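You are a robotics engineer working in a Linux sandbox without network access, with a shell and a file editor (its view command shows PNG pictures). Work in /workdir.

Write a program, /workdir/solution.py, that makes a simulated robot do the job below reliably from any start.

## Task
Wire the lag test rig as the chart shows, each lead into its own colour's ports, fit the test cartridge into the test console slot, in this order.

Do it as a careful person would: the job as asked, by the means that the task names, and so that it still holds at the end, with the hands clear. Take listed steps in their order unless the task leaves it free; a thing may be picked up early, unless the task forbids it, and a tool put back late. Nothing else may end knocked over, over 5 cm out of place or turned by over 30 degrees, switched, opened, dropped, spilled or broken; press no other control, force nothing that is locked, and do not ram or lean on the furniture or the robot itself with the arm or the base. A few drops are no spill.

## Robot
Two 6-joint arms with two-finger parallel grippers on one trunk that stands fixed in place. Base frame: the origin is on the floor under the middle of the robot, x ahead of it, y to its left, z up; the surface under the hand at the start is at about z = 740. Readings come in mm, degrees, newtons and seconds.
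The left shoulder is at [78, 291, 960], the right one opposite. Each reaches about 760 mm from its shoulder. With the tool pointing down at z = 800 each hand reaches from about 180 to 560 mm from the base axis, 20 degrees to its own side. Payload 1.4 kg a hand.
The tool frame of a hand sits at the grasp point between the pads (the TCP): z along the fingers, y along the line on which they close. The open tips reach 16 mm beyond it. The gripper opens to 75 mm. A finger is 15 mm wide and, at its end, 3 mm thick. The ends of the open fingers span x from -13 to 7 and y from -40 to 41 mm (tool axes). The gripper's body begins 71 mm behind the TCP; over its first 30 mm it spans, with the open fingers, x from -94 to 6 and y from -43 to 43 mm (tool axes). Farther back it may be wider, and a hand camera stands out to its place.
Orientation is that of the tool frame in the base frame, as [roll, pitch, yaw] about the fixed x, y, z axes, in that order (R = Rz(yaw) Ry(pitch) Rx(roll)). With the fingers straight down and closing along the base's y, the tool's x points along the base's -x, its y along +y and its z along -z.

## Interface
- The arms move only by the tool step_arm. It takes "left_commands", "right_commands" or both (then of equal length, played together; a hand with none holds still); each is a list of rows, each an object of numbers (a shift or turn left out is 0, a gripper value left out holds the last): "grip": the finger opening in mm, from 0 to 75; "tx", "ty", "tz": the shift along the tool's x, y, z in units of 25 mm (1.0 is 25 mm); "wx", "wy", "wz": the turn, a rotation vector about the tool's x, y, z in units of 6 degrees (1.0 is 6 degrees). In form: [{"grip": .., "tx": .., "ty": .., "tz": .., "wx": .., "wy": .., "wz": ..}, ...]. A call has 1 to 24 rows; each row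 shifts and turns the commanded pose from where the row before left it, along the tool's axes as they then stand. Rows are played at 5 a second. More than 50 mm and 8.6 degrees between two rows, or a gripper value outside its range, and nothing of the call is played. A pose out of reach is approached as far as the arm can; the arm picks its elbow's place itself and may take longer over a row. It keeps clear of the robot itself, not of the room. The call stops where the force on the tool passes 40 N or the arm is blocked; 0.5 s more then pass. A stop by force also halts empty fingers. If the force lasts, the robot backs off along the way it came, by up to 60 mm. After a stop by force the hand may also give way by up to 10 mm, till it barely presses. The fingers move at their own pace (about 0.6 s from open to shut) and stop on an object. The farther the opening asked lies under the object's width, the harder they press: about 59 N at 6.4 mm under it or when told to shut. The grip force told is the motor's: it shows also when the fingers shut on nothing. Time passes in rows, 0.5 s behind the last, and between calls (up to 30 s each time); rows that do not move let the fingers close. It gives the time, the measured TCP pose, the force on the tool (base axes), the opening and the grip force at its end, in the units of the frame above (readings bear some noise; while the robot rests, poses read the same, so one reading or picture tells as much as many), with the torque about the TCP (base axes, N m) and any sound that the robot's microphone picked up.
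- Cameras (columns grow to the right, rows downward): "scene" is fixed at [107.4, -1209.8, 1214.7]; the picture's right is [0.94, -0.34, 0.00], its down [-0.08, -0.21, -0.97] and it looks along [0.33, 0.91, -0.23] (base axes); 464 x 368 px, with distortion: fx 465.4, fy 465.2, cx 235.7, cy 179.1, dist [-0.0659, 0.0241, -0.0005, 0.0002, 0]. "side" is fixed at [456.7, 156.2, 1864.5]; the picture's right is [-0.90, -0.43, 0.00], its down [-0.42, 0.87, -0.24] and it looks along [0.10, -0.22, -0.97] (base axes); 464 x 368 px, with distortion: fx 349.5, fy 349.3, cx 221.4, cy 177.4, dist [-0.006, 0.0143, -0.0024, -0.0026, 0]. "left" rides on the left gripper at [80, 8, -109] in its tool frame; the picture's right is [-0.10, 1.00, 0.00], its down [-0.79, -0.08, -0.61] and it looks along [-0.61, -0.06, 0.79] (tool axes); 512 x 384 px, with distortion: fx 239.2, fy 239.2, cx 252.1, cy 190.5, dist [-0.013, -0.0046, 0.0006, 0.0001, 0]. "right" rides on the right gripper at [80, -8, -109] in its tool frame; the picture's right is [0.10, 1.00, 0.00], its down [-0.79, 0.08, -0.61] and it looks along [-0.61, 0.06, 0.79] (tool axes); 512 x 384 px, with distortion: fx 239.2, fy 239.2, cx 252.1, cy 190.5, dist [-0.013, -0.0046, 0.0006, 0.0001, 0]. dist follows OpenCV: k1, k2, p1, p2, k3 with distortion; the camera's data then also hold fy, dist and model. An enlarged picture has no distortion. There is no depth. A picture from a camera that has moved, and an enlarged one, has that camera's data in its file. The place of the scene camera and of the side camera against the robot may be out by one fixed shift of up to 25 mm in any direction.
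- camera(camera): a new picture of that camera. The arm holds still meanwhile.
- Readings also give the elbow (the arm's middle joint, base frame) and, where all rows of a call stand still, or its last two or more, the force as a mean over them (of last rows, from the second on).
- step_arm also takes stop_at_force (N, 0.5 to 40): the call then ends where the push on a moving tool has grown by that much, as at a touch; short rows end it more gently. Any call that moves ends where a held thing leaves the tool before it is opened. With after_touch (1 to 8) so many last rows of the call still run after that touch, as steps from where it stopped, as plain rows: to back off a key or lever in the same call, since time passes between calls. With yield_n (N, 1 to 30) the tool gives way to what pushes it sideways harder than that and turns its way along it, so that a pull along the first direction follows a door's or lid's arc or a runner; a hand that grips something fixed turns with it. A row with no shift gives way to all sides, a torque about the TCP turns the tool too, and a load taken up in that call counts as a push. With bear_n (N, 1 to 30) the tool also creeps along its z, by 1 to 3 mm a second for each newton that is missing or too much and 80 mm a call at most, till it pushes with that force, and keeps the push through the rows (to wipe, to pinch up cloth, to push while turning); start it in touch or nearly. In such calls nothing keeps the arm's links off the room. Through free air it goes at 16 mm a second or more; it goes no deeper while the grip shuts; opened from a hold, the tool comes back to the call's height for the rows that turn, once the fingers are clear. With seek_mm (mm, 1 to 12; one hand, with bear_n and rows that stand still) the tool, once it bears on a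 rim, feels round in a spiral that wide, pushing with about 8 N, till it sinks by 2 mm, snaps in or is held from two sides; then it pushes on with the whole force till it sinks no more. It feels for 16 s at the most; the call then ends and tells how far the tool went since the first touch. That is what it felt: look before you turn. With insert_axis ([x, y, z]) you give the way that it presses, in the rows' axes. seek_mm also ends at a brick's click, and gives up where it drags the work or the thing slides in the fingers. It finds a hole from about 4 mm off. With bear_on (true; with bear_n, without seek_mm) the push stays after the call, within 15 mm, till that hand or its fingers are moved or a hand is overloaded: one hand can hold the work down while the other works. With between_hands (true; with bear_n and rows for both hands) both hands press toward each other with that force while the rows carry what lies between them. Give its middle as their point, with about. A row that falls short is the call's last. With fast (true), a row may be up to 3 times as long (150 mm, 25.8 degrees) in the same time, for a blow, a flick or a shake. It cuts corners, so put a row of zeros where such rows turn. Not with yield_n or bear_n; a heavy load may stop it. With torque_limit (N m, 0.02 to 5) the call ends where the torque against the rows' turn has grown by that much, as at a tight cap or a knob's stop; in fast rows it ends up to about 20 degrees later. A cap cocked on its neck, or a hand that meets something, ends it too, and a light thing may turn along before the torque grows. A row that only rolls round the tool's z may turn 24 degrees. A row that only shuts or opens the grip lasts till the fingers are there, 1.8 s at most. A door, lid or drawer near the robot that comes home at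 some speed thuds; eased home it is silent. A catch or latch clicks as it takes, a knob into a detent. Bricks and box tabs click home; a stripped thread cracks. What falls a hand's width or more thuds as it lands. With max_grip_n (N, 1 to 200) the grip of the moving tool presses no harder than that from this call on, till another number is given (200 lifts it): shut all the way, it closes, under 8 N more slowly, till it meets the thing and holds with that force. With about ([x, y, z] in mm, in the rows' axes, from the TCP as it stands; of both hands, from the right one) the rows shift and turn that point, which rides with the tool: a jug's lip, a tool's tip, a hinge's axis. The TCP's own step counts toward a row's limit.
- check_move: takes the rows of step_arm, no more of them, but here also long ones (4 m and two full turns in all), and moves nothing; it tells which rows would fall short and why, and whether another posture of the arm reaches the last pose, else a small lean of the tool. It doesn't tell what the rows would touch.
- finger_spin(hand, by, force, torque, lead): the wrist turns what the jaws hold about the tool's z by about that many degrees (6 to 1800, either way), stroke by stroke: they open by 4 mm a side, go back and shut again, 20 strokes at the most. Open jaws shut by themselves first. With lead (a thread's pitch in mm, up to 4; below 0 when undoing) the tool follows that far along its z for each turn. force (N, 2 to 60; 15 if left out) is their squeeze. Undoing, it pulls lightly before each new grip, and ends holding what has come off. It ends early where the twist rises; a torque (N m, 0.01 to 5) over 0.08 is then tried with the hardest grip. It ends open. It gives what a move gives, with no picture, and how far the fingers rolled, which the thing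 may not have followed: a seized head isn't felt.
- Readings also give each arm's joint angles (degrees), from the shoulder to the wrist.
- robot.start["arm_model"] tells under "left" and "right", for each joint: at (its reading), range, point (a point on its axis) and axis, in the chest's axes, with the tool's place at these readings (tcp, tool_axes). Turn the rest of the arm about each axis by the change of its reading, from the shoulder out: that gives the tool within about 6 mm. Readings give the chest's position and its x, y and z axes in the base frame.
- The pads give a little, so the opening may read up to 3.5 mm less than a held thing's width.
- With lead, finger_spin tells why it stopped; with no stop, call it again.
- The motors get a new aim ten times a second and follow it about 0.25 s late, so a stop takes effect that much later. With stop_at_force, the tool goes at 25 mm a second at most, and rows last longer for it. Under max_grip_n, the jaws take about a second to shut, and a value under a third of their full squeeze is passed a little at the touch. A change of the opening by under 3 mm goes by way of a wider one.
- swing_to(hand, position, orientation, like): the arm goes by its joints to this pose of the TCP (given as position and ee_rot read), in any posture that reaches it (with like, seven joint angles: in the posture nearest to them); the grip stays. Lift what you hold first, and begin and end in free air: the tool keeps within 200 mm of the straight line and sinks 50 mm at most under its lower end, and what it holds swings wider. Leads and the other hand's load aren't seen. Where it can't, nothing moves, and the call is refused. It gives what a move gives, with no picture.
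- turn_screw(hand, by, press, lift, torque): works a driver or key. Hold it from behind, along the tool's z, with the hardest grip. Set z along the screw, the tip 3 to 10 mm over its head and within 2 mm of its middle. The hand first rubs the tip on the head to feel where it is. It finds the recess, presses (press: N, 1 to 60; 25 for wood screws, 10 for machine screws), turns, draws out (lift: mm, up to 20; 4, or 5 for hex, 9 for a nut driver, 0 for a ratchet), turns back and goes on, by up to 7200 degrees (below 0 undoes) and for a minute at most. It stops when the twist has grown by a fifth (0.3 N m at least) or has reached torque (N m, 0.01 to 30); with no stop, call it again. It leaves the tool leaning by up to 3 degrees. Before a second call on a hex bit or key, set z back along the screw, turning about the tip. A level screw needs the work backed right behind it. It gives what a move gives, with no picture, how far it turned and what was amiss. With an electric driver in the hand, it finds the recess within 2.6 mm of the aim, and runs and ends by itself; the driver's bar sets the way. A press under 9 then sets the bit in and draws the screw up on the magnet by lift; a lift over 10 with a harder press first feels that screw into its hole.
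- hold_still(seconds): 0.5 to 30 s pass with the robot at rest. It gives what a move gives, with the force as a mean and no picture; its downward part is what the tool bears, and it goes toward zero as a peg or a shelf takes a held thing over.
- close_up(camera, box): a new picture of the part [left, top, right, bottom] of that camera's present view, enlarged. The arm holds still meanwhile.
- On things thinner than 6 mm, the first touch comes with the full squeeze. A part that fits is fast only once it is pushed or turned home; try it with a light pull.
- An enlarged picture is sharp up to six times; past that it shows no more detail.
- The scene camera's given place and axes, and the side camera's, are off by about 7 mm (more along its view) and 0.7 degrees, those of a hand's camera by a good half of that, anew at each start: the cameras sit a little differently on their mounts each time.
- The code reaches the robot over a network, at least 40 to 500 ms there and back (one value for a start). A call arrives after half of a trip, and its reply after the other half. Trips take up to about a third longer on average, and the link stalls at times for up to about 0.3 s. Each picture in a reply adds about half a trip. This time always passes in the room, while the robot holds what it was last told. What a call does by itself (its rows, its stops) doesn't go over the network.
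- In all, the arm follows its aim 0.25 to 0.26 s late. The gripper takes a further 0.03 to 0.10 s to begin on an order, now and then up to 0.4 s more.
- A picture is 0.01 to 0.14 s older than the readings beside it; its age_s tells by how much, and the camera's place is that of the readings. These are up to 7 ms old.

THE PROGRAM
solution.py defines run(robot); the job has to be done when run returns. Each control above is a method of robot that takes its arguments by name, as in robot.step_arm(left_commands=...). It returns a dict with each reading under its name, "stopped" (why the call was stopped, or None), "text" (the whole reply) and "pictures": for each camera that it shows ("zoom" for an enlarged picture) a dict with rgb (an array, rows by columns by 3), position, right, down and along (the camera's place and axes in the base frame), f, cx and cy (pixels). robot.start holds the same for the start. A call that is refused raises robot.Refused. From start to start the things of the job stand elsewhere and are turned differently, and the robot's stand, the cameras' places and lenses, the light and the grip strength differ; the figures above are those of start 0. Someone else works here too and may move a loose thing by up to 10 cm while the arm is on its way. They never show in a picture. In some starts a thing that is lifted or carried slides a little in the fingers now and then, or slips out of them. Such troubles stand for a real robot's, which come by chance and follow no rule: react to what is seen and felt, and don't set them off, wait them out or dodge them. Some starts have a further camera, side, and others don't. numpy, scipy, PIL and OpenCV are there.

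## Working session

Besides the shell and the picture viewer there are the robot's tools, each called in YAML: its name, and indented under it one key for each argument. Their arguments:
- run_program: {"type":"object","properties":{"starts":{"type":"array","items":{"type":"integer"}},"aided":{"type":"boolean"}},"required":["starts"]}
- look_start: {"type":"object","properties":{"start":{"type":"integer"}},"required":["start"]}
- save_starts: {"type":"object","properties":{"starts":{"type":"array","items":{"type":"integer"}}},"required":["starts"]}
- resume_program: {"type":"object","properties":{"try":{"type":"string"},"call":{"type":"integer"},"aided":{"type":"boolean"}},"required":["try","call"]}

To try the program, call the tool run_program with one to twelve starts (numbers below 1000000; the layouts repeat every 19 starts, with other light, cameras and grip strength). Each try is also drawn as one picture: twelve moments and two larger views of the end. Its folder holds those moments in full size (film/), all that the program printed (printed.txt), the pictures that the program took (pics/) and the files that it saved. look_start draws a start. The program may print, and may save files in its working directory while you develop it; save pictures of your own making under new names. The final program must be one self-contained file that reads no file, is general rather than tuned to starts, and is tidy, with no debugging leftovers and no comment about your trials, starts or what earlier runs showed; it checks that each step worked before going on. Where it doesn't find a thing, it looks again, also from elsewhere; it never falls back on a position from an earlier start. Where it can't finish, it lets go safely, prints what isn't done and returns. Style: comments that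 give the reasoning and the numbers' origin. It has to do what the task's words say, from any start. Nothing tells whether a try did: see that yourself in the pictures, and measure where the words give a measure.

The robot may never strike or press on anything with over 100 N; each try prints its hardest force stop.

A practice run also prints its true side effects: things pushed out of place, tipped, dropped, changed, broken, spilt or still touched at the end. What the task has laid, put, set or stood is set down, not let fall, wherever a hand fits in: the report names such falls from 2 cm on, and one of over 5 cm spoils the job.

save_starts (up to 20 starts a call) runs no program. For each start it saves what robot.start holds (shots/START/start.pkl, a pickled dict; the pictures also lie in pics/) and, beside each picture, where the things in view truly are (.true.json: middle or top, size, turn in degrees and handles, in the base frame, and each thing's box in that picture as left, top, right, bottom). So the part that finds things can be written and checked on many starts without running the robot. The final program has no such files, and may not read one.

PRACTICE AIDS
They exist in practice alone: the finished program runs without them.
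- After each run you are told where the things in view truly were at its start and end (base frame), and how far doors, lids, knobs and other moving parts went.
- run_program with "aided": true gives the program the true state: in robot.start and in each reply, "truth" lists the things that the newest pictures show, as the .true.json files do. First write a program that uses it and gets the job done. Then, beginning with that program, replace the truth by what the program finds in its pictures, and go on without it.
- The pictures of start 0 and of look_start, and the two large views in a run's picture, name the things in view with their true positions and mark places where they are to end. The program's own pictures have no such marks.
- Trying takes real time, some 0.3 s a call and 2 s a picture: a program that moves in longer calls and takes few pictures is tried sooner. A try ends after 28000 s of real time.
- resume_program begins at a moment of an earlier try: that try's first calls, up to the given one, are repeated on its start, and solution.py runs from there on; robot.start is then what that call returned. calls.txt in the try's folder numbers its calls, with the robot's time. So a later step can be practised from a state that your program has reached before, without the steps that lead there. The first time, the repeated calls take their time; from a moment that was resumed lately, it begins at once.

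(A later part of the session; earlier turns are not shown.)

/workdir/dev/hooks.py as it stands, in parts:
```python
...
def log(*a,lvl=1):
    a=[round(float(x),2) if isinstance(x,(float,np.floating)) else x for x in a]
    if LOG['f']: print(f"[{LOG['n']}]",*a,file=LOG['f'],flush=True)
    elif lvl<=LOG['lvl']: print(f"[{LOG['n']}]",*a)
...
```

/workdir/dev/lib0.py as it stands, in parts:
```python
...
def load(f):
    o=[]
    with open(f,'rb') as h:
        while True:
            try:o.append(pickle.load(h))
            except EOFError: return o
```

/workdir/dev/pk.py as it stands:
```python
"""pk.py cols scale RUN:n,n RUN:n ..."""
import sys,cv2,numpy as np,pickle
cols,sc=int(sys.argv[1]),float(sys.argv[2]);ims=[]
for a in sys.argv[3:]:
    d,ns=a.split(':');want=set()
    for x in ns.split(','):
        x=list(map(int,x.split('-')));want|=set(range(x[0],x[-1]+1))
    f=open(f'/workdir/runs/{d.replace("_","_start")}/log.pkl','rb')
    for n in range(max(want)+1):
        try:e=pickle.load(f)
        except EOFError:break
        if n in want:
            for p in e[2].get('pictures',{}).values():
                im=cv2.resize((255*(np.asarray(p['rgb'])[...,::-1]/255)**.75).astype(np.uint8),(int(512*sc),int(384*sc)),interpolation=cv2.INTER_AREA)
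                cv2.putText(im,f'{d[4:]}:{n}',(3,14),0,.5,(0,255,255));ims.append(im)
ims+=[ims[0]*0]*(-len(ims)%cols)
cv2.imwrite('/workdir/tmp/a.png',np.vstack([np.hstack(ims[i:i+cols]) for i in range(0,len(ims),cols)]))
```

```bash
cd /workdir && cat src/g_cartridge.py src/m_job.py src/z_run.py
```

```text
# ------------------------------------------------------------------------ the cartridge and slot
# The cartridge's frame: origin in the middle of its foot, x along it, z up. Both faces bear a
# label with a row of colour bars, whose hues are listed from left to right.
LENGTH, THICKNESS, HEIGHT = 85.5, 16.0, 66.5
BALL = unit(np.array([v for v in itertools.product((-1.0, 0, 1), repeat=3) if any(v)]))
HALF = np.array([LENGTH, THICKNESS, HEIGHT]) / 2
CASE = (box_corners(1.5 - HALF, HALF - 1.5)[:, None] + 1.5 * BALL).reshape(-1, 3) + HALF * Z
LABEL = [box_corners((-35.4, -8, 30.5), (35.4, -8.01, 60.9)), box_corners((-23.1, -8, 44.8), (32, -8.01, 58.1))]
BAR_HUES = (54, 180, 125, 305, 0, 232)
BARS = np.array([(-18.5 + 9.18 * k, -8, 51.5) for k in range(6)])
# The slot, in the rig's frame: a collar of four walls, the long ones cut lower but for their ends.
# It leaves the cartridge half a millimetre on each side.
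SLOT_AT, SLOT_RIM = np.array([54.0, -18, 54.5]), 16.1
COLLAR_WALLS = [box_corners(*corners) * [end, side, 1] for end in (-1, 1) for side in (-1, 1)
                for corners in ([(0, 8.3, 0), (43.6, 12.3, 13.1)], [(35.2, 8.3, 0), (43.6, 12.3, SLOT_RIM)],
                                [(43.6, 0, 0), (47.6, 8.3, SLOT_RIM)])]


def standing(_, values):
    """Origin and axes from position (3) and heading."""
    return values[:3], rot(values[3] * Z)


def cartridge_outline(picture, origin, axes):
    """The case's outline (part 0), and that of the label if it is turned to the camera (part 1)."""
    side = unit(picture.eye - origin) @ axes[:, 1]
    pieces = [CASE] + [piece * [-np.sign(side), -np.sign(side), 1] for piece in LABEL if abs(side) > 0.2]
    points, normals, _ = zip(*(outline(picture, [origin + piece @ axes.T]) for piece in pieces))
    parts = np.arange(sum(map(len, points))) >= len(points[0])
    return np.vstack(points), np.vstack(normals), parts


def slot_outline(picture, origin, axes):
    return outline(picture, [origin + wall @ axes.T for wall in COLLAR_WALLS])


def find_label(picture, rgb, bench):
    """Position and heading of a cartridge standing on the bench, told by its bars; or None."""
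    bars = [ramp(hue_strength(rgb, hue), 0.2, 0.35) * picture.clear(2) for hue in BAR_HUES]
    region = grid(picture.eye * [1, 1, 0] + (bench + BARS[0, 2]) * Z, X, np.arange(-400.0, 400, 1.5),
                  Y, np.arange(-400.0, 400, 1.5))
    magenta = picture.sample(picture.project(region), bars[3])          # nothing else has this hue
    spots = region[magenta > max(0.4, np.sort(magenta, None)[-2000] - 1e-3)][:9000]
    if not len(spots):
        return None
    yaws = np.arange(-180.0, 180, 3)
    turns = np.array([rot(yaw * Z) for yaw in yaws])
    score = sum(picture.sample(picture.project(spots[:, None] + turns @ (at + shift - BARS[3])), bar)
                for at, bar in zip(BARS, bars) for shift in box_corners((-3, 0, -4), (3, 0, 4))[[0, 1, 4, 5]]) / 24
    spot, turn = np.unravel_index(score.argmax(), score.shape)
    log("  label", score.max(), lvl=2)  # DEV
    return np.r_[spots[spot] - turns[turn] @ BARS[3], yaws[turn]] if score.max() > 0.55 else None


# ------------------------------------------------------------------ getting about at the bench
class Workplace:
    """Both arms, what is known of the things on the bench, and safe ways to move and look."""

    def __init__(self, robot):
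        self.robot = robot
        self.left, self.right = Arm(robot, "left"), Arm(robot, "right")
        self.rig = Rig([self.left, self.right])
        self.plugged = {}                       # by port: how deep a plug's pin is in it
        self.cartridge = None                   # position and heading, where it last stood
        self.working = self.left                # the one arm that is not parked
        for arm in self.rig.arms:
            self.rig.learn_bench_colour(Picture(robot.start["pictures"][arm.side], arm))

    def look(self, arm):
        return Picture(self.robot.camera(camera=arm.side)["pictures"][arm.side], arm)

    def preview(self, arm):
        """The geometry of the picture that the hand's camera would give now."""
        p, r = arm.forward(arm.q)[:2]
        right, down, along = (r @ arm.mount_axes).T
        return Picture(dict(self.robot.start["pictures"][arm.side], position=p + r @ arm.mount,
                            right=right, down=down, along=along), arm)

    def zoom(self, arm, point, times):
        view = self.preview(arm)
        half = view.size / times / 2
        middle = np.clip(view.project(point), half, view.size - half)
        box = [int(round(v)) for v in np.r_[middle - half, middle + half]]
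        return Picture(self.robot.close_up(camera=arm.side, box=box)["pictures"]["zoom"], arm)

    def park(self, arm):
        """Up, then before its own shoulder. The right hand goes farther out, to leave the left one
        room; on the left there are shelves."""
        p, r = arm.pose()
        arm.move((np.array([np.clip(p[0], 290, 440), p[1], max(p[2], 900)]), r),
                 (np.array([280, 275 if arm is self.left else -420, 980.0]), hand_axes(5)), step=45)

    def use(self, arm):
        if self.working is not arm or not arm.in_step:
            self.park(self.working)
            self.working = arm
        if not arm.in_step:
            arm.get_in_step()

    def travel(self, arm, pose, grip=None):
        """To the pose by way of a height at which the fingertips pass over cartridge and casings."""
        self.use(arm)
        over = [(np.r_[p[:2], max(p[2], self.rig.bench + 105)], r) for p, r in (arm.pose(), pose)]
        low = pose[0][2] < self.rig.bench + 105
        arm.move(*over, grip=grip, step=40, rest=1 if low else 3, insist=not low)
        if low:
            arm.move(pose, step=16, rest=3)

    def let_go(self, arm):
        p, r = arm.pose()
        if self.rig.local(p)[0] < 15:
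            arm.grip(min(arm.gap + 10, 75))
            arm.shift([-6, 0, 30], [-16, 0, 70], step=20, rest=1)
        else:                                   # over the slot the hand can rise only by leaning more
            arm.grip(50)
            arm.move((p + 45 * Z, rot(-6 * Y) @ r), (p + [-70, 0, 60], rot(-6 * Y) @ r), step=12)

    def has_cartridge(self, arm):
        return arm.squeezing and THICKNESS - 3 < arm.gap < THICKNESS + 2

    def draw_back(self):
        """Stop pressing, set down a plug unless it sticks in a port, and rise. The cartridge is kept."""
        arm = self.working
        arm.ease_to(arm.at_rest)
        at = self.rig.local(arm.where(PADS))
        if self.has_cartridge(arm):
            arm.shift([-4, 0, np.clip(150 - at[2], 0, 20)], step=8)
        elif at[2] < 90 or at[0] > 15 or arm.squeezing:
            if arm.squeezing and arm.gap > 0.4 and at[0] < 4 - HOLD_AT:
                back = -max(0, at[0] + 80) * X
                arm.shift(back, back + (PLUG_RADIUS + 2 - at[2]) * Z, step=6)
            self.let_go(arm)

    def attempt(self, step, *arguments, tries=1):
        """Do a step, drawing back whenever it fails; returns whether it worked."""
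        for _ in range(tries):
            try:
                step(*arguments)
                return True
            except Failed as trouble:
                print(f"{step.__name__}: {trouble}")
                log("FAILED", step.__name__, trouble)  # DEV
            for _ in range(2):
                with contextlib.suppress(Failed):
                    self.draw_back()
                    break
        return False

    def plugged_line(self, index):
        return self.rig.port(index) - np.arange(4.0, 54 - self.plugged[index], 1.5)[:, None] * self.rig.axes[:, 0]

    def home_pose(self, index, hold, depth=PIN_LENGTH):
        tip, axes = in_hand(hold)
        return putting(tip, self.rig.port(index) + depth * self.rig.axes[:, 0], self.rig.axes @ axes.T)

    def serves(self, arm, index, hold=np.zeros(5)):
        """Whether the arm reaches the port with 12 mm to spare, which it needs for pressing."""
        own_side = arm.sign * self.rig.port(index)[1] > 0
        return arm.reaches(*self.home_pose(index, hold, PIN_LENGTH + 12), leeway=12 * own_side)

    def room(self, p, r, gap, port=None):
        """The hand's distance, in that pose, from rig, shelf post, cartridge and wired plugs but that port's."""
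        rig = self.rig
        along = rig.local(p)[1] + np.arange(-140.0, 140, 2)
        screen = grid(58 * X, Y, np.arange(-560.0, -320, 20), Z, np.arange(70.0, 241, 10))
        post = grid(100 * Y, X, np.arange(-390.0, -300, 20), Z, np.arange(0.0, 400, 20))    # at the bench's corner
        things = [(rig.world(grid(0 * X, Y, along[(along > -680) & (along < 46)], Z, np.array([2, 28, 54.0]))), 0),
                  (rig.world(screen), 0), (rig.world(post), 0)]
        things += [(self.plugged_line(index), 5) for index in self.plugged if index != port]
        if self.cartridge is not None:
            origin, axes = standing(None, self.cartridge)
            things.append((grid(origin, axes[:, 0], np.linspace(-37, 37, 12), Z, np.linspace(8, 58, 8)), 12))
        points = [points.reshape(-1, 3) for points, _ in things]
        radii = np.repeat([radius for _, radius in things], list(map(len, points)))
        return (hand_clearance((np.vstack(points) - p) @ r, gap) - radii).min()

    def face(self, arm, point, distance, yaw=0.0, tilt=18, aside=0.0):
        """Bring the camera that far from a point, as near that tilt as it gets; returns the tilt, or None.

        The point is kept 17 degrees off the tool's z, in the part of the view above the fingertips.
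        What lies beyond it shows between the wide open fingers, or from aside past the shut ones.
        """
        for tilt in sorted(range(2, 65, 4), key=lambda other: abs(other - tilt - 1)):
            axes = hand_axes(tilt - 17, yaw)
            pose = putting(arm.mount + distance * rot(-17 * Y) @ Z, point + aside * Y, axes)
            if arm.reaches(*pose) and self.room(*pose, 75) > 10:
                self.travel(arm, pose, grip=75 if abs(aside) < 50 else 4)
                return tilt
        return None

    def look_around(self, point):
        """A scene from three places: steeply, then more aslant from either side."""
        arm = self.nearer(point)
        tilt = self.face(arm, point - 20 * X, 270) or 32
        pictures = [self.zoom(arm, point, 1.8)]
        left = np.clip(20 - self.rig.local(point)[1], 0, 100)       # the shelves stand past the console
        for aside in (left, left - 200)[::-arm.sign]:
            self.face(arm, point - 20 * X, 270, tilt=min(tilt + 14, 46), aside=aside)
            pictures.append(self.zoom(arm, point, 1.8))
        return Scene(self, point, pictures)

    def nearer(self, point):
        """The arm on that side; about the middle, the one that is at work anyway."""
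        return self.left if point[1] + 30 * self.working.sign > 0 else self.right

    def middle(self, arm):
        """The middle, along the rig, of the seven ports on that arm's side."""
        return -320 + 177 * arm.sign

    def survey(self, arm):
        """Calibrate the arm by looking at the rings in various postures."""
        rig = self.rig
        self.use(arm)
        for x, y, z in [(380, 170, 880), (400, 70, 870), (350, 220, 890), (440, 140, 880)]:
            arm.move((np.array([x, 20 + arm.sign * y, z], float), hand_axes(32)), grip=4, step=45, rest=3)
            if len(rig.sight(self.look(arm))) >= 5:
                break
        else:
            raise Failed(f"the {arm.side} camera does not find the rig's ports")
        # Before the fronts, outward from the middle, above the bench, pitch, heading outward.
        for x, y, z, pitch, yaw in [(120, -100, 130, 20, 25), (90, -160, 100, 30, -10),
                                    (190, -40, 200, 15, 0), (90, 60, 120, 22, 10),
                                    (110, 110, 130, 32, -30), (170, 50, 120, 25, -55)]:
            arm.move((rig.world([-x, self.middle(arm) + arm.sign * y, z]),
                      hand_axes(pitch, arm.sign * yaw)), step=45, rest=3)
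            rig.sight(self.look(arm))
            log("survey", arm.side, rig.pose)  # DEV
        self.see_fingers(arm)

    def see_fingers(self, arm):
        """Fix the camera's place on the hand by the fingertips, seen against the bench."""
        def place(picture, values):
            return picture.from_tool(values[:3]), picture.tool @ rot(values[3] * Z)

        def edges(picture, origin, axes):
            pieces = [origin + piece @ axes.T for piece in finger_pieces(picture.gap, FINGER[:2])]
            points, normals, parts = outline(picture, pieces, 3.0)
            near_tip = (points - origin) @ axes[:, 2] > -9
            return points[near_tip], normals[near_tip], parts[near_tip]

        for y in (0, -60, 60):
            arm.move((self.rig.world([-190, self.middle(arm) + y, 150]), hand_axes(5)), grip=44, step=45, rest=4)
            picture = self.zoom(arm, self.preview(arm).from_tool(5 * Z), 5)
            view = [(picture, np.ones(picture.rgb.shape[:2], np.float32))]
            fit = max((Fit(view, place, edges, [x, y, 0, 0], [3, 3, 3, 1], 2)
                       for x in (-3, 0, 3) for y in (-2, 0, 2)), key=Fit.share)
            log("fingers", fit.values, fit.share())  # DEV
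            if fit.share() > 0.7:
                origin, axes = place(picture, fit.values)
                corners = box_corners((5, -22, -10), (5, 22, 14))[:4]
                self.rig.add(picture, corners, picture.project(origin + corners @ axes.T), 1.0, True)
                log("errors", arm.errors, self.rig.pose)  # DEV
                return
        raise Failed(f"the {arm.side} camera does not make out the fingers")

    def spot_cartridge(self, picture):
        """Note where the cartridge stands, if the picture shows its label."""
        rough = find_label(picture, self.rig.balanced(picture), self.rig.bench)
        if rough is None:
            return False
        fit = Fit([(picture, picture.clear(2))], standing, cartridge_outline, rough, [4, 4, 0.5, 6], 4)
        log("cartridge", self.rig.local(fit.values[:3]), fit.values[3], fit.share(0), fit.share(1))  # DEV
        if fit.share() > 0.5:
            self.cartridge = fit.values
        return fit.share() > 0.5

    def find_cartridge(self):
        """Look where it last stood, or else before the console; then from other sides and all round."""
        middle = [-150, 20, 0] if self.cartridge is None else self.rig.local(self.cartridge[:3])
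        for x, y, yaw in [(0, 0, 70), (0, 0, 0), (0, -20, -50), (-100, -20, 45), (0, -130, -60), (90, -30, 30)]:
            point = self.rig.world(np.clip(middle + np.array([x, y, 45]), [-280, -600, 45], [-80, 50, 45]))
            if self.face(self.left, point, 270, yaw, 30) and self.spot_cartridge(self.zoom(self.left, point, 1.7)):
                return
        raise Failed("the cartridge is not to be seen")


def do_job(place, wiring, fitting):
    for arm in (place.right, place.left):
        if not place.attempt(place.survey, arm, tries=2):
            return
        place.attempt(wiring.take_stock, arm, tries=2)
    order = wiring.order()
    for _ in range(5):
        place.attempt(fitting.stand_aside, sum(wiring.loose.values(), []), tries=4)
        if place.has_cartridge(fitting.arm):
            break
        wiring.wire(order)
        if not wiring.missing():                # the cartridge comes only after the wiring
            place.attempt(fitting.fit, tries=6)
            break
    if place.has_cartridge(fitting.arm):
        place.attempt(fitting.set_down, place.cartridge)


def run(robot):
    place = Workplace(robot)
    wiring, fitting = Wiring(place), Fitting(place)
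    do_job(place, wiring, fitting)
    place.attempt(place.park, place.working, tries=2)
    undone = [f"the {PORTS[index][0]} plug in port {index + 1} from the left" for index in wiring.missing()]
    undone += ["the cartridge in its slot"] * (not fitting.home)
    print("Not done: " + "; ".join(undone) if undone else "All leads are wired and the cartridge is fitted.")
```

```bash
cd /workdir && python3 dev/pk.py 3 0.9 028_1009:952-970; ls runs/028_start1009/ ; sed -n 950,970p runs/028_start1009/calls.txt | cut -c1-200; ls runs/028_start1009/film | head -20
```

```text
calls.txt
ck_114.pkl
ck_166.pkl
ck_194.pkl
ck_227.pkl
ck_263.pkl
ck_289.pkl
ck_317.pkl
ck_345.pkl
ck_373.pkl
ck_398.pkl
ck_438.pkl
ck_465.pkl
ck_491.pkl
ck_519.pkl
ck_547.pkl
ck_579.pkl
ck_605.pkl
ck_62.pkl
ck_642.pkl
ck_701.pkl
ck_724.pkl
ck_750.pkl
ck_804.pkl
ck_810.pkl
ck_816.pkl
ck_823.pkl
ck_835.pkl
ck_864.pkl
ck_889.pkl
ck_89.pkl
ck_916.pkl
ck_922.pkl
ck_928.pkl
ck_935.pkl
ck_949.pkl
film
film.png
log.pkl
log.txt
pics
printed.txt
solution.py
950 1440.3 s step_arm
951 1443.5 s step_arm
952 1443.6 s close_up
953 1444.7 s step_arm
954 1445.8 s step_arm
955 1446.8 s step_arm
956 1447.8 s step_arm
957 1449.7 s step_arm
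958 1453.9 s step_arm
959 1453.9 s close_up
960 1455.3 s step_arm
961 1456.4 s step_arm
962 1456.5 s close_up
963 1457.7 s step_arm
964 1460.7 s step_arm
965 1465.5 s step_arm
966 1465.5 s close_up
967 1466.6 s step_arm
968 1471.4 s step_arm
969 1472.8 s step_arm
970 1472.8 s close_up
00_0s.png
01_50s.png
02_102s.png
03_167s.png
04_266s.png
05_414s.png
06_572s.png
07_746s.png
08_922s.png
09_1139s.png
10_1400s.png
11_1660s.png
```

View /workdir/tmp/a.png

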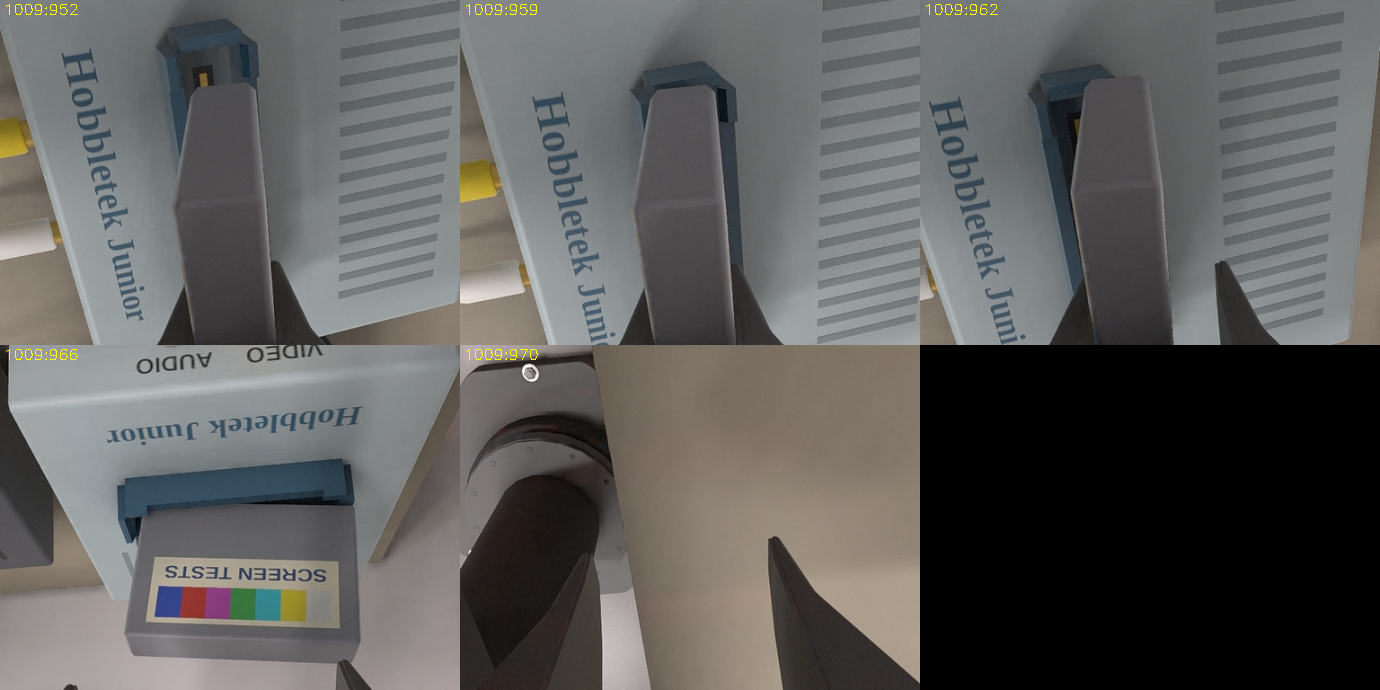

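```bash
cd /workdir && for d in runs/02[3578]_*; do echo -n "$(basename $d) "; grep -E "\] (enter|slot|seat) " $d/log.txt | awk '{printf "%s |", $0} END {print ""}' | sed -E 's/\[[0-9]+\] //g; s/slot \[[^]]*\] [0-9.]+ (\[[^]]*\]) (-?[0-9.]+) \[[^]]*\]/\1 \2/g; s/seat (\[[^]]*\]) ([0-9.]+) \[[^]]*\]/S \2/g' | cut -c1-260; done; cat src/b_arm.py
```

```text
023_start40 
023_start41 enter 10.5 |[ 5.81  2.31 13.83] 0.27 |[ 0.91 -0.73 -6.46] 0.26 |S 0.9 |S 0.87 |
023_start43 enter 4.0 |[ 4.34  3.8  13.04] -0.41 |[ -0.07  -1.07 -10.04] -0.84 |S 0.82 |S 0.83 |
023_start45 enter 10.0 |[ 3.44  5.73 14.14] 0.16 |[  1.09  -1.15 -12.22] -0.23 |S 0.84 |S 0.84 |
023_start46 enter 14.0 |[ 1.52  1.99 11.3 ] 0.12 |[ 0.65  0.26 -7.91] -0.09 |S 0.83 |S 0.82 |
023_start50 enter 4.0 |[ 5.66  2.65 10.8 ] -0.5 |[  0.27   0.49 -15.56] 0.15 |S 0.82 |S 0.82 |
023_start51 enter 9.5 |[ 3.85  2.7  13.84] 0.04 |[7.85 0.21 0.06] 0.42 |[9.27 2.77 1.33] 0.57 |[6.68 2.37 6.57] 0.45 |[ 0.44 -0.03 -8.77] -0.04 |S 0.82 |S 0.82 |
023_start54 enter 4.0 |[ 3.7   4.44 11.42] -0.1 |[-3.19  0.62 -4.08] 0.28 |[-0.12 -1.05 -9.76] 0.32 |S 0.82 |S 0.83 |
023_start55 enter 4.0 |[ 4.01  3.86 11.33] -0.51 |[  0.08   1.93 -11.5 ] -0.48 |S 0.82 |S 0.81 |
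023_start56 
023_start58 enter 13.0 |[ 3.95  1.82 14.1 ] 0.19 |[  0.94  -0.18 -10.13] -0.13 |S 0.81 |S 0.81 |
023_start63 enter 10.5 |[ 6.54  1.1  13.48] -0.24 |[ 0.67 -0.02 -9.98] -0.05 |S 0.84 |S 0.85 |
025_start54 
025_start57 enter 13.5 |[ 3.72  0.24 14.01] 0.04 |[ 0.71  0.1  -7.96] 0.01 |S 0.81 |S 0.78 |
025_start60 enter 10.5 |[ 6.16  2.18 12.94] -0.24 |[  0.86  -0.37 -11.72] -0.1 |S 0.79 |S 0.77 |
025_start61 enter 9.0 |[ 7.27  3.06 16.64] 0.19 |[  0.69  -0.96 -11.75] -0.28 |S 0.81 |S 0.82 |
025_start62 enter 4.0 |[ 4.36  3.78 13.67] -0.22 |[ -0.24  -0.15 -16.85] -0.17 |S 0.8 |S 0.81 |
025_start65 enter 13.5 |[ 0.8   2.91 11.81] 0.21 |[ 0.73  0.39 -7.47] -0.13 |S 0.82 |S 0.81 |
025_start69 enter 4.0 |[ 6.45  2.33 13.56] -0.34 |[ 0.14 -0.7  -6.3 ] -0.53 |S 0.83 |S 0.82 |
025_start73 enter 4.0 |[ 4.21  4.14 11.3 ] 0.16 |[ -0.19  -1.41 -14.51] -0.23 |S 0.82 |S 0.81 |
025_start74 enter 4.0 |[ 3.81  2.22 13.32] 0.08 |[ -0.16   0.56 -12.88] 0.08 |S 0.81 |S 0.82 |
025_start77 enter 12.0 |[2.03 1.23 9.1 ] -0.13 |[  1.29  -0.38 -12.32] 0.09 |S 0.8 |S 0.8 |
025_start78 enter 14.5 |[ 0.84 -4.82 10.87] 0.11 |[ 1.72 -0.88 -9.92] 0.33 |S 0.81 |S 0.81 |
025_start94 enter 11.5 |[ 4.99 -2.82 17.58] -0.45 |[ 0.58  1.03 -7.35] 0.23 |S 0.86 |S 0.85 |
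027_start113 enter 12.0 |[ 3.39 -0.86 16.69] -0.81 |[ 0.5   0.78 -8.41] 0.02 |S 0.82 |S 0.8 |
027_start64 enter 10.0 |[ 6.26  5.03 15.04] -0.08 |[  1.24  -1.95 -13.67] -0.28 |S 0.83 |S 0.81 |
027_start66 enter 8.5 |[ 2.14  1.9  13.36] 0.1 |[ 0.87 -0.55 -7.2 ] 1.21 |S 0.83 |S 0.82 |
027_start67 enter 11.5 |[ 6.88 -1.91 13.91] -0.08 |[  0.96  -0.6  -10.5 ] -0.1 |S 0.82 |S 0.81 |
027_start68 enter 11.0 |[ 5.53  5.1  11.78] 0.21 |[ 0.41 -1.47 -9.08] -0.29 |S 0.84 |S 0.84 |
027_start70 enter 10.5 |[ 7.03  3.67 11.4 ] -0.1 |[ 0.57  0.17 -8.27] 0.09 |S 0.84 |S 0.84 |
027_start71 enter 12.5 |[ 5.26  2.46 13.52] -0.09 |[ 0.53 -0.14 -8.83] -0.43 |S 0.83 |S 0.81 |
027_start72 enter 9.5 |[ 4.93  6.17 13.83] 0.23 |[ 0.36 -0.18 -9.42] -0.28 |S 0.82 |S 0.82 |
027_start79 enter 10.0 |[ 6.6   2.45 14.2 ] 0.14 |[  0.96  -0.44 -11.65] 0.19 |S 0.81 |S 0.79 |
027_start81 enter 4.0 |[ 8.16  4.43 14.28] -0.41 |[-0.27 -0.4  -9.28] -0.05 |S 0.85 |S 0.84 |
027_start88 enter 4.0 |[10.9   5.04 17.87] -0.56 |[-0.4  -0.36 -9.6 ] -0.13 |S 0.83 |S 0.83 |
027_start92 enter 4.0 |[ 8.41  3.21 17.02] -0.23 |[ -0.12  -0.57 -10.94] -0.07 |S 0.81 |S 0.82 |
028_start1000 enter 4.0 |[ 6.61  1.85 15.58] -0.07 |[ -0.09  -1.48 -13.36] 0.01 |S 0.78 |S 0.77 |
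028_start1003 enter 9.5 |[ 6.94  3.79 18.13] -0.39 |[  0.97  -1.9  -11.67] -0.24 |S 0.85 |S 0.85 |
028_start1004 enter 4.0 |[ 3.99  2.48 11.15] -0.33 |[ -0.25  -0.1  -15.01] -0.4 |S 0.81 |S 0.8 |
028_start1005 enter 4.0 |[ 3.47  3.64 15.21] -0.19 |[  0.06   1.41 -11.19] -0.37 |S 0.85 |S 0.86 |
028_start1006 enter 11.5 |[ 4.86 -3.85 12.29] -0.11 |[ 0.82 -0.18 -9.73] 0.15 |S 0.81 |S 0.82 |
028_start1007 enter 13.5 |[ 1.55 -0.66 12.21] 0.55 |[ 1.19 -0.02 -9.2 ] -0.15 |S 0.82 |S 0.81 |
028_start1008 enter 12.5 |[ 2.05  3.34 12.73] -0.26 |[  0.94  -0.57 -10.41] -0.14 |S 0.8 |S 0.81 |
028_start1009 enter 15.0 |[ 0.19 -4.19 11.51] 0.19 |[-0.02  2.73 -4.78] 0.38 |S 0.3 |
028_start1010 enter 10.0 |[ 4.93  2.85 14.62] -0.42 |[ 0.6  -0.41 -8.01] -0.4 |S 0.81 |S 0.79 |
028_start1011 enter 10.0 |[ 3.22  3.64 14.52] 0.1 |[  0.97  -0.68 -12.42] -0.23 |S 0.81 |S 0.81 |
028_start1012 enter 4.0 |[ 4.46  2.18 12.4 ] -0.45 |[  0.21  -0.43 -18.82] 0.2 |S 0.82 |S 0.82 |
028_start1013 enter 11.0 |[ 1.45  4.52 13.66] 0.11 |[  0.61  -0.49 -10.78] -0.18 |S 0.81 |S 0.82 |
# --------------------------------------------------------------------------------------- an arm
JOINTS = [0, 1, 3, 4, 5, 6]                     # the third of the seven listed joints is a dummy
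# Identified from the gap between commanded and read angles, in free air and pressing on the bench.
STIFFNESS = np.radians([80, 80, 80, 10, 10, 10])            # N m per degree
FRICTION = np.array([0.35, 1.3, 0.9, 0.65, 0.6, 0.6])       # degrees of lag before a joint moves
DAMPING = np.array([0, 0, 0, 0.15, 0.15, 0.15])             # s by which the wrist trails the rest
# Identified by comparing the readings with camera poses from pictures: behind the motor each
# joint has some play (degrees) and gives elastically (degrees per N m).
PLAY = np.array([0.14, 0, 0, 0, 0.2, 0.05])
GIVE = np.array([0.06, 0.035, 0.02, 0.2, 0.2, 0.5])
# At rest a joint sticks, and then jumps. The smallest steps come from a kick of one row: the step
# is KICK_GAIN times what the kick has over KICK, at least LEAST_STEP, give or take STEP_SCATTER.
KICK = np.array([1.0, 2.4, 1.65, 1.35, 1.15, 1.15])
KICK_GAIN = np.array([0.6, 0.5, 0.75, 0.52, 0.53, 0.55])
LEAST_STEP = np.array([0.1, 0.18, 0.3, 0.2, 0.17, 0.2])
STEP_SCATTER = np.array([0.12, 0.15, 0.25, 0.12, 0.12, 0.2])
MOST_BIAS = np.array([1.0, 1.5, 2, 4, 4, 1])                # degrees; about 4 N at the fingers
ROW_TIME = 0.2
# A finger as convex pieces, by their corners: tool x, distance out from the pad's face, tool z.
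# First the pad and the rounded tip behind it, which are exact; then the rest, which is generous.
FINGER = [[(5.2, 0, 13.8), (-5.7, 0, 13.8), (-27.1, 0, -10.8), (5.2, 1, 13.8), (5.2, 4, -20.8)],
          [(5.2, 1.65, 14.75), (5.2, 2.35, 14.65), (5.2, 3.1, 13.6), (5.2, 9.3, -20.8),
           (5.2, 1, 13.8), (5.2, 1, -20.8)],
          [(6, 0, -20), (6, 9.3, -20), (-27, 0, -10), (-27, 8, -10), (6, 0, -71), (6, 25, -52),
           (6, 25, -71), (-94, 0, -52), (-94, 25, -52), (-94, 25, -71)]]
HAND = [box_corners((-94, -48, -101), (6, 48, -68)), box_corners((-90, -40, -190), (35, 40, -101)),
        box_corners((64, -24, -125), (96, 24, -93))]        # gripper, wrist, camera


def finger_pieces(gap, pieces=FINGER):
    """Corner points (tool frame) of the convex pieces of both fingers at that opening."""
    return [(np.array(piece) + gap / 2 * Y) * [1, side, 1] for side in (-1, 1) for piece in pieces]


def hand_clearance(points, gap):
    """How far each point (tool frame) lies outside the fingers, the gripper and its camera."""
    solids = finger_pieces(gap, [FINGER[0] + FINGER[1] + [(-27.1, 6, -10.8), (-5.7, 3, 13.8)], FINGER[2]])
    planes = [ConvexHull(solid).equations for solid in solids + HAND]
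    return np.min([(points @ faces[:, :3].T + faces[:, 3]).max(1) for faces in planes], 0)


class Arm:
    """Kinematics and joint-space control of one arm. Poses are true ones unless called read."""

    def __init__(self, robot, side):
        self.robot, self.side, self.sign = robot, side, 1 if side == "left" else -1
        model = robot.start["arm_model"][side]
        self.chest = chest = np.round(robot.start["chest position"])
        self.zero = np.array(model["at"])[JOINTS]
        self.points = np.array(model["point"])[JOINTS] + chest
        self.axes = unit(np.array(model["axis"])[JOINTS])
        self.tcp = np.array(model["tcp"]) + chest
        self.tool = orthonormal(np.array(model["tool_axes"]).T)
        self.low, self.high = (np.array(model["range"])[JOINTS] + [2, -2]).T
        self.low[2] = 18.0                      # the elbow is straight at 14 and is stopped at 16
        first = robot.start["pictures"][side]
        self.mount = self.tool.T @ (first["position"] - self.tcp)
        self.mount_axes = self.tool.T @ camera_axes(first)
        # Calibrated errors: joint zeros (6), camera shift (3), camera turn (3), and the error of
        # the TCP in the start pose (3), which is only some mm however wrong the joint zeros are.
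        self.errors = np.zeros(15)
        self.start_levers = self.jacobian(self.zero)[:3]
        self.lag = np.array([-FRICTION, FRICTION])          # when last moving down, and up
        self.bias = np.zeros(6)                 # the lead that a steady load needs, such as a cable's
        self.kick = np.array([KICK, KICK])
        self.command = (self.tcp.copy(), self.tool.copy())
        self.q = self.q_command = self.zero.copy()
        self.way = np.zeros(6)                  # from -1 to 1: on which side the play is taken up
        self.heard, self.in_step, self.squeezing = "", True, False
        self.take(robot.start)

    def forward(self, q):
        """TCP, tool axes, and each joint's axis and a point on it, at the joint angles q."""
        turn, shift, axes, points = np.eye(3), np.zeros(3), [], []
        for axis, point, angle in zip(self.axes, self.points, q - self.zero):
            axes.append(turn @ axis)
            points.append(turn @ point + shift)
            step = rot(axis * angle)
            shift, turn = shift + turn @ (point - step @ point), turn @ step
        return turn @ self.tcp + shift, turn @ self.tool, np.array(axes), np.array(points)

    def jacobian(self, q, point=np.zeros(3)):
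        """Shift of a tool point (mm) and turn of the tool (degrees) per degree of each joint."""
        p, r, axes, points = self.forward(q)
        return np.vstack([np.radians(np.cross(axes, p + r @ point - points)).T, axes.T])

    def inverse(self, p, r, q):
        """Joint angles near q for that pose, or None if it is out of reach."""
        for _ in range(40):
            now, axes = self.forward(q)[:2]
            miss = np.r_[p - now, rotvec(r @ axes.T)]
            if abs(miss).max() < 0.01:
                return q
            j = self.jacobian(q)
            step = np.linalg.solve(j.T @ j + 1e-4 * np.eye(6), j.T @ miss)
            q = np.clip(q + step / max(1, abs(step).max() / 20), self.low - 3, self.high + 6)
        return None

    def weight_torque(self, q):
        """What the motors need to carry the arm; rough link masses (kg) are good enough."""
        p, r, axes, at = self.forward(q)
        masses = [(1.5, (at[1] + at[2]) / 2), (1.0, (at[2] + at[3]) / 2), (0.45, at[4]),
                  (0.4, at[5]), (0.7, p + r @ [-40, 0, -80])]
        torque = np.zeros(6)
        for n, (mass, centre) in enumerate(masses, 2):
            torque[:n] += (np.cross(centre - at[:n], mass * 9.81e-3 * Z) * axes[:n]).sum(1)
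        return torque

    def misreading(self, torque):
        """True minus read joint angles under those motor torques."""
        return self.errors[:6] - PLAY * np.tanh(torque / 0.2) - GIVE * torque

    @property
    def base_shift(self):
        return self.errors[12:] - self.start_levers @ self.errors[:6]

    @property
    def at_rest(self):
        """The command under which the arm stays where it is and presses on nothing."""
        return self.q + self.bias

    def motor_torque(self, q):
        lead = self.q_command - q
        pressing = lead - np.clip(lead, -1.3 * FRICTION, 1.3 * FRICTION)
        return self.weight_torque(q) + STIFFNESS * (FRICTION * self.way + pressing)

    def pose(self, loaded=True):
        torque = self.motor_torque(self.q) if loaded else self.weight_torque(self.q)
        p, r = self.forward(self.q + self.misreading(torque))[:2]
        return p + self.base_shift, r

    def where(self, point):
        p, r = self.pose()
        return p + r @ point

    def reaches(self, p, r, leeway=0):
        """Whether that pose is well inside the joints' ranges and clear of the robot's own body.

        Near the stretch the hand strays from its readings by a centimetre, the sooner the more the
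        wrist misreads. With the elbow folded to 157 degrees the wrist meets the shoulder. The robot
        holds all of the hand off to x = 170 below the chest, and to x = 112 before the shoulders.
        """
        x, _, z = (p + np.vstack(HAND) @ r.T).T
        q = self.angles_for(p, r, np.array([0, 30, 95, 40, 90, 0.0]))
        return (q is not None and 38 + 2.2 * abs(self.errors[3]) - leeway < q[2] < 153
                and np.all((q > self.low + 6) & (q < self.high - 6))
                and np.all(x > np.where(z < self.chest[2] - 85, 178, 128)))

    def angles_for(self, p, r, near=None):
        """The readings at which the hand truly has that pose, or None if out of reach."""
        q = self.inverse(p - self.base_shift, r, self.q if near is None else near)
        if q is None:
            return None
        q = q - self.misreading(self.weight_torque(q))
        return q if np.all((q > self.low) & (q < self.high)) else None

    def take(self, reply):
        self.reply = reply
        # The angles are rounded to 0.1 degrees, which is 0.9 mm at the hand; its position is finer.
        q = np.array(reply[self.side + "_joint angles"])[JOINTS]
        levers = self.jacobian(q)[:3]
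        miss = reply[self.side + "_position"] - self.forward(q)[0]
        q = q + levers.T @ np.linalg.solve(levers @ levers.T + 20 * np.eye(3), miss)
        moved, lead = (q - self.q) * (abs(q - self.q) > 0.06), self.q_command - q
        driven = abs(lead) > np.where(moved, 0.6, 1.5) * FRICTION
        self.q, self.way = q, np.where(driven, np.sign(lead), np.clip(self.way + moved / 0.12, -1, 1))
        self.heard += str(reply.get("heard", ""))
        self.gap = reply[self.side + "_finger_gap"]
        self.force = np.array(reply[self.side + "_wrist_force"])  # DEV

    def play(self, commands, grip=None, rest=2):
        """Command these joint angles, one a row, then let the slow wrist come to rest."""
        rows, (p, r) = [], self.command
        for q in commands:
            goal, axes = self.forward(np.clip(q, self.low - 1, self.high + 1))[:2]
            shift, turn = goal - p, rotvec(r.T @ axes)
            parts = int(max(norm(shift) / 48, norm(turn) / 8.3)) + 1    # a row's limits
            for _ in range(parts):
                values = np.r_[r.T @ shift / 25, turn / 6] / parts
                rows.append(dict(zip(("tx", "ty", "tz", "wx", "wy", "wz"), map(float, values))))
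                r = r @ rot(turn / parts)
            p, self.q_command = goal, np.clip(q, self.low - 1, self.high + 1)
        rows += [{"tx": 0.0} for _ in range(rest)]
        if grip is not None:
            rows[0]["grip"], self.squeezing = float(grip), grip == 0
        self.command = (p, r)
        for first in range(0, len(rows), 24):
            self.take(self.robot.step_arm(**{self.side + "_commands": rows[first:first + 24]}))
            if self.reply["stopped"] or "out of reach" in self.reply["text"]:
                log("STOP", [l for l in self.reply["text"].split("\n") if not l.startswith(("left_", "right_", "chest"))])  # DEV
                # Either changes the robot's commanded pose; all that is known is that it is near the hand.
                lead = 0 if self.reply["stopped"] else np.clip(self.q_command - self.q, -FRICTION, FRICTION)
                self.q_command, self.bias, self.in_step = self.q + lead, np.zeros(6), False
                self.command = self.forward(self.q_command)[:2]
                raise Failed(f"{self.side} arm: {self.reply['stopped'] or 'the robot holds the hand off'}")

    def get_in_step(self):
        """In free air, find the commanded pose again: going to and fro, friction cancels out."""
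        step, lags = np.where(self.q - self.low > self.high - self.q, -1.0, 1.0), []
        step[1] = -1.0                          # the shoulder goes up first
        start, self.in_step = self.q_command, True
        for sizes in ((2, 4, 5), (3, 1, 0)):
            self.play([start + size * step for size in sizes], rest=3)
            lags.append(self.q_command - self.q)
        self.q_command, self.bias = start - np.mean(lags, 0), np.zeros(6)
        log("resync", self.q_command - start)  # DEV
        self.command = self.forward(self.q_command)[:2]

    def grip(self, opening):
        self.play([], grip=opening, rest=2)

    def pressing(self, point, force, ahead=0.0, eagerness=0.7):
        """The command under which a tool point presses with that force and is about to follow it.

        The wrist is eight times softer than the arm, so a command straight ahead would press askew.
        """
        levers = self.jacobian(self.q, point)
        rates = np.linalg.solve(levers.T @ levers + 0.01 * np.eye(6), levers[:3].T @ unit(force))
        friction = np.where(rates > 0, self.lag[1], self.lag[0]) * ramp(abs(rates), 0, 0.02)
        load = np.degrees(levers[:3].T @ force) / 1000 / STIFFNESS
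        return self.at_rest + ahead * rates + eagerness * friction * [1, 1, 1, 0, 0, 0] + load

    def ease_to(self, command, then=(), rest=1):
        """Change the command by at most 2.5 degrees a row, so that the force changes gently."""
        count = int(abs(command - self.q_command).max() / 2.5) + 2
        self.play(list(np.linspace(self.q_command, command, count)[1:]) + list(then), rest=rest)

    def follow(self, path, grip=None, rest=2):
        """Move the joints along path, leading each by its friction in the way that it goes."""
        commands, before = [], self.q
        lead = np.clip(self.q_command - self.at_rest, *self.lag)
        for q in path:
            step = q - before
            wanted = np.where(step > 0, self.lag[1], self.lag[0])
            lead = np.where(abs(step) > 0.02, wanted, 0.8 * lead)
            commands.append(q + self.bias + lead + DAMPING * step / ROW_TIME)
            before = q
        start = self.q
        self.play(commands + [path[-1] + self.bias + lead], grip, rest - 1)
        # What is left of the lead beyond friction is borne by a load.
        lead, slack = self.q_command - self.q, FRICTION + DAMPING * abs(step)
        self.bias = np.clip(np.clip(self.bias * [0.8, 0.8, 0.8, 0.3, 0.3, 0.3], lead - slack, lead + slack),
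                            -MOST_BIAS, MOST_BIAS)
        # A joint that has just slid to rest in free air shows its present friction.
        slid = ((self.q - start) * np.sign(step) > 0.15) & (abs(step) > 0.02)
        seen = np.clip((lead - self.bias) * np.sign(step), 0.3 * FRICTION, 1.5 * FRICTION)
        for joint in np.flatnonzero(slid):
            way = int(step[joint] > 0)
            self.lag[way, joint] += 0.5 * (seen[joint] * np.sign(step[joint]) - self.lag[way, joint])

    def move(self, *poses, grip=None, step=30.0, rest=2, insist=True):
        """Go through the poses (position, axes) in straight lines, by step mm a row.

        What is out of reach on the way is left out, and so is the end unless it is insisted on.
        """
        (p, r), q, path = self.pose(loaded=False), self.q, []
        for goal, axes in poses:
            turn = rotvec(axes @ r.T)
            parts = int(max(norm(goal - p) / step, norm(turn) / 6)) + 1
            for share in np.arange(1, parts + 1) / parts:
                found = self.angles_for(p + share * (goal - p), rot(share * turn) @ r, q)
                end = insist and share == 1 and goal is poses[-1][0]
                if found is not None and (end or found[2] > 24):
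                    q = found
                    path.append(q)
                elif end:
                    raise Failed(f"the {self.side} hand cannot reach {np.round(goal)}")
            p, r = goal, axes
        self.follow(path or [q], grip, rest)

    def shift(self, *offsets, **options):
        """Go to these offsets from here. Straight up or down, no sideways joint stirs."""
        p, r = self.pose(loaded=False)
        self.move(*((p + offset, r) for offset in offsets), **options)

    def nudge(self, step):
        """A small step of the joints: by kicks if it is tiny, learning how hard they must be."""
        start, way = self.q, (step > 0).astype(int)
        if abs(step).max() > 1.5:
            return self.follow([start + step / 2, start + step])
        kick = np.sign(step) * (self.kick[way, range(6)] + abs(step) / KICK_GAIN)
        self.play([self.at_rest + kick, self.at_rest + step], rest=0)
        short = step - (self.q - start)
        # A shortfall well over the scatter means a load; the rest is put down to the kick.
        load = short - np.clip(short, -2 * STEP_SCATTER, 2 * STEP_SCATTER)
        self.bias = np.clip(self.bias + load, -MOST_BIAS, MOST_BIAS)
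        short = (short - load) * np.sign(step)
        self.kick[way, range(6)] = np.clip(self.kick[way, range(6)] + 0.6 * short / KICK_GAIN,
                                           0.6 * KICK, 1.7 * KICK)
        log("   nudge", step, self.q - start, self.bias, lvl=2)  # DEV

    def settle(self, point, target, axes, tolerance, weights, tries, per_degree=0.25):
        """Nudge till the readings put a tool point on target; weights say which misses matter.

        Every joint that moves adds scatter, so the set of joints that promises most is used.
        """
        for left in range(tries, -1, -1):
            p, r = self.pose()
            miss = np.r_[weights @ (target - p - r @ point), per_degree * rotvec(axes @ r.T)]
            log("  settle", miss[:3], miss[3:] / per_degree, lvl=2)  # DEV
            if norm(miss[:3]) < tolerance and norm(miss[3:]) < 0.6 or not left:
                return norm(miss[:3])
            levers = self.jacobian(self.q, point)
            levers, options = np.vstack([weights @ levers[:3], per_degree * levers[3:]]), []
            for used in np.array(list(itertools.product((0, 1), repeat=6)))[1:]:
                step = np.linalg.lstsq(levers * used, miss, rcond=1e-6)[0]
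                step = used * np.sign(step) * np.maximum(abs(step), LEAST_STEP)
                scatter = levers * (used * STEP_SCATTER + 0.1 * abs(step))
                options.append((norm(miss - levers @ step) ** 2 + (scatter ** 2).sum(), list(step)))
            self.nudge(np.array(min(options)[1]))
```

```bash
cd /workdir && cat dev/hooks.py dev/exp9.py dev/pk.py; cat > /tmp/q.py <<'EOF'
import pickle,numpy as np,sys
np.set_printoptions(precision=1,suppress=True,linewidth=200)
L=pickle.load(open('runs/028_start1009/log.pkl','rb'))
print(type(L), len(L))
x=L[0] if isinstance(L,list) else list(L.items())[0]
print(type(x), x.keys() if isinstance(x,dict) else [type(a) for a in x])
EOF
python3 /tmp/q.py
```

```text
import pickle as _pickle, time as _time, traceback as _tb
np.set_printoptions(precision=2,suppress=True,linewidth=220)
cv2.setNumThreads(1)
LOG={'f':None,'lvl':1,'n':0,'dbg':None}
def log(*a,lvl=1):
    a=[round(float(x),2) if isinstance(x,(float,np.floating)) else x for x in a]
    if LOG['f']: print(f"[{LOG['n']}]",*a,file=LOG['f'],flush=True)
    elif lvl<=LOG['lvl']: print(f"[{LOG['n']}]",*a)
def dbg(name,*a):
    if LOG['dbg']: LOG['dbg'](name,*a)
class _Rec:
    def __init__(s,robot):
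        s.r=robot; s.start=robot.start; s.Refused=robot.Refused; s.f=open('log.pkl','wb'); s.last=robot.start
        _pickle.dump(('start',{},robot.start,None),s.f); LOG['f']=open('log.txt','w')
    def __getattr__(s,n):
        def f(**k):
            if LOG['n']>LOG.get('limit',2500): raise RuntimeError('call limit')
            r=getattr(s.r,n)(**k); s.last=r; LOG['n']+=1
            _pickle.dump((n,k,r,None),s.f); s.f.flush()
            for key in r:
                if 'sound' in key.lower() or 'heard' in key.lower(): log('SOUND',key,r[key])
            return r
        return f
if 'run' in globals():
    _run=run
    def run(robot):
        t=_time.time()
        try: _run(_Rec(robot))
        finally: log('END real',_time.time()-t,'cpu',_time.process_time())

class _P(_pickle.Pickler):
    def persistent_id(s,o):
        if isinstance(o,type) and globals().get(o.__name__) is o and o.__module__==Failed.__module__: return o.__name__
        if isinstance(o,_Rec): return 'robot'
        if isinstance(o,np.ndarray) and o.size>150000: return 'big'
def ckpt(*state):
    if LOG['f']:
        with open(f"ck_{LOG['n']}.pkl",'wb') as f: _P(f).dump(state)
        log('CKPT')
def restore(robot,path):
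    class U(_pickle.Unpickler):
        def persistent_load(s,k): return robot if k=='robot' else None if k=='big' else globals()[k]
    d=path.rsplit('/',1)[0]
    if robot is not None: robot.start=_pickle.load(open(d+'/log.pkl','rb'))[2] if 'arm_model' not in robot.start or 'left' not in robot.start.get('pictures',{}) else robot.start
    return U(open(path,'rb')).load()
def _run(robot):
    w=restore(robot,'/workdir/runs/025_start54/ck_260.pkl')[0];place=w.place
    w.stuck=collections.Counter({10:2})
    place.attempt(w.check,[10])
    for _ in range(4):
        if w.open_ports('black'):
            ckpt(w,'black');place.attempt(w.next_plug,'black')
    place.attempt(w.check,range(10,14))
"""pk.py cols scale RUN:n,n RUN:n ..."""
import sys,cv2,numpy as np,pickle
cols,sc=int(sys.argv[1]),float(sys.argv[2]);ims=[]
for a in sys.argv[3:]:
    d,ns=a.split(':');want=set()
    for x in ns.split(','):
        x=list(map(int,x.split('-')));want|=set(range(x[0],x[-1]+1))
    f=open(f'/workdir/runs/{d.replace("_","_start")}/log.pkl','rb')
    for n in range(max(want)+1):
        try:e=pickle.load(f)
        except EOFError:break
        if n in want:
            for p in e[2].get('pictures',{}).values():
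                im=cv2.resize((255*(np.asarray(p['rgb'])[...,::-1]/255)**.75).astype(np.uint8),(int(512*sc),int(384*sc)),interpolation=cv2.INTER_AREA)
                cv2.putText(im,f'{d[4:]}:{n}',(3,14),0,.5,(0,255,255));ims.append(im)
ims+=[ims[0]*0]*(-len(ims)%cols)
cv2.imwrite('/workdir/tmp/a.png',np.vstack([np.hstack(ims[i:i+cols]) for i in range(0,len(ims),cols)]))
<class 'tuple'> 4Traceback (most recent call last):
  File "/tmp/q.py", line 5, in <module>
    x=L[0] if isinstance(L,list) else list(L.items())[0]
                                           ^^^^^^^
AttributeError: 'tuple' object has no attribute 'items'
```

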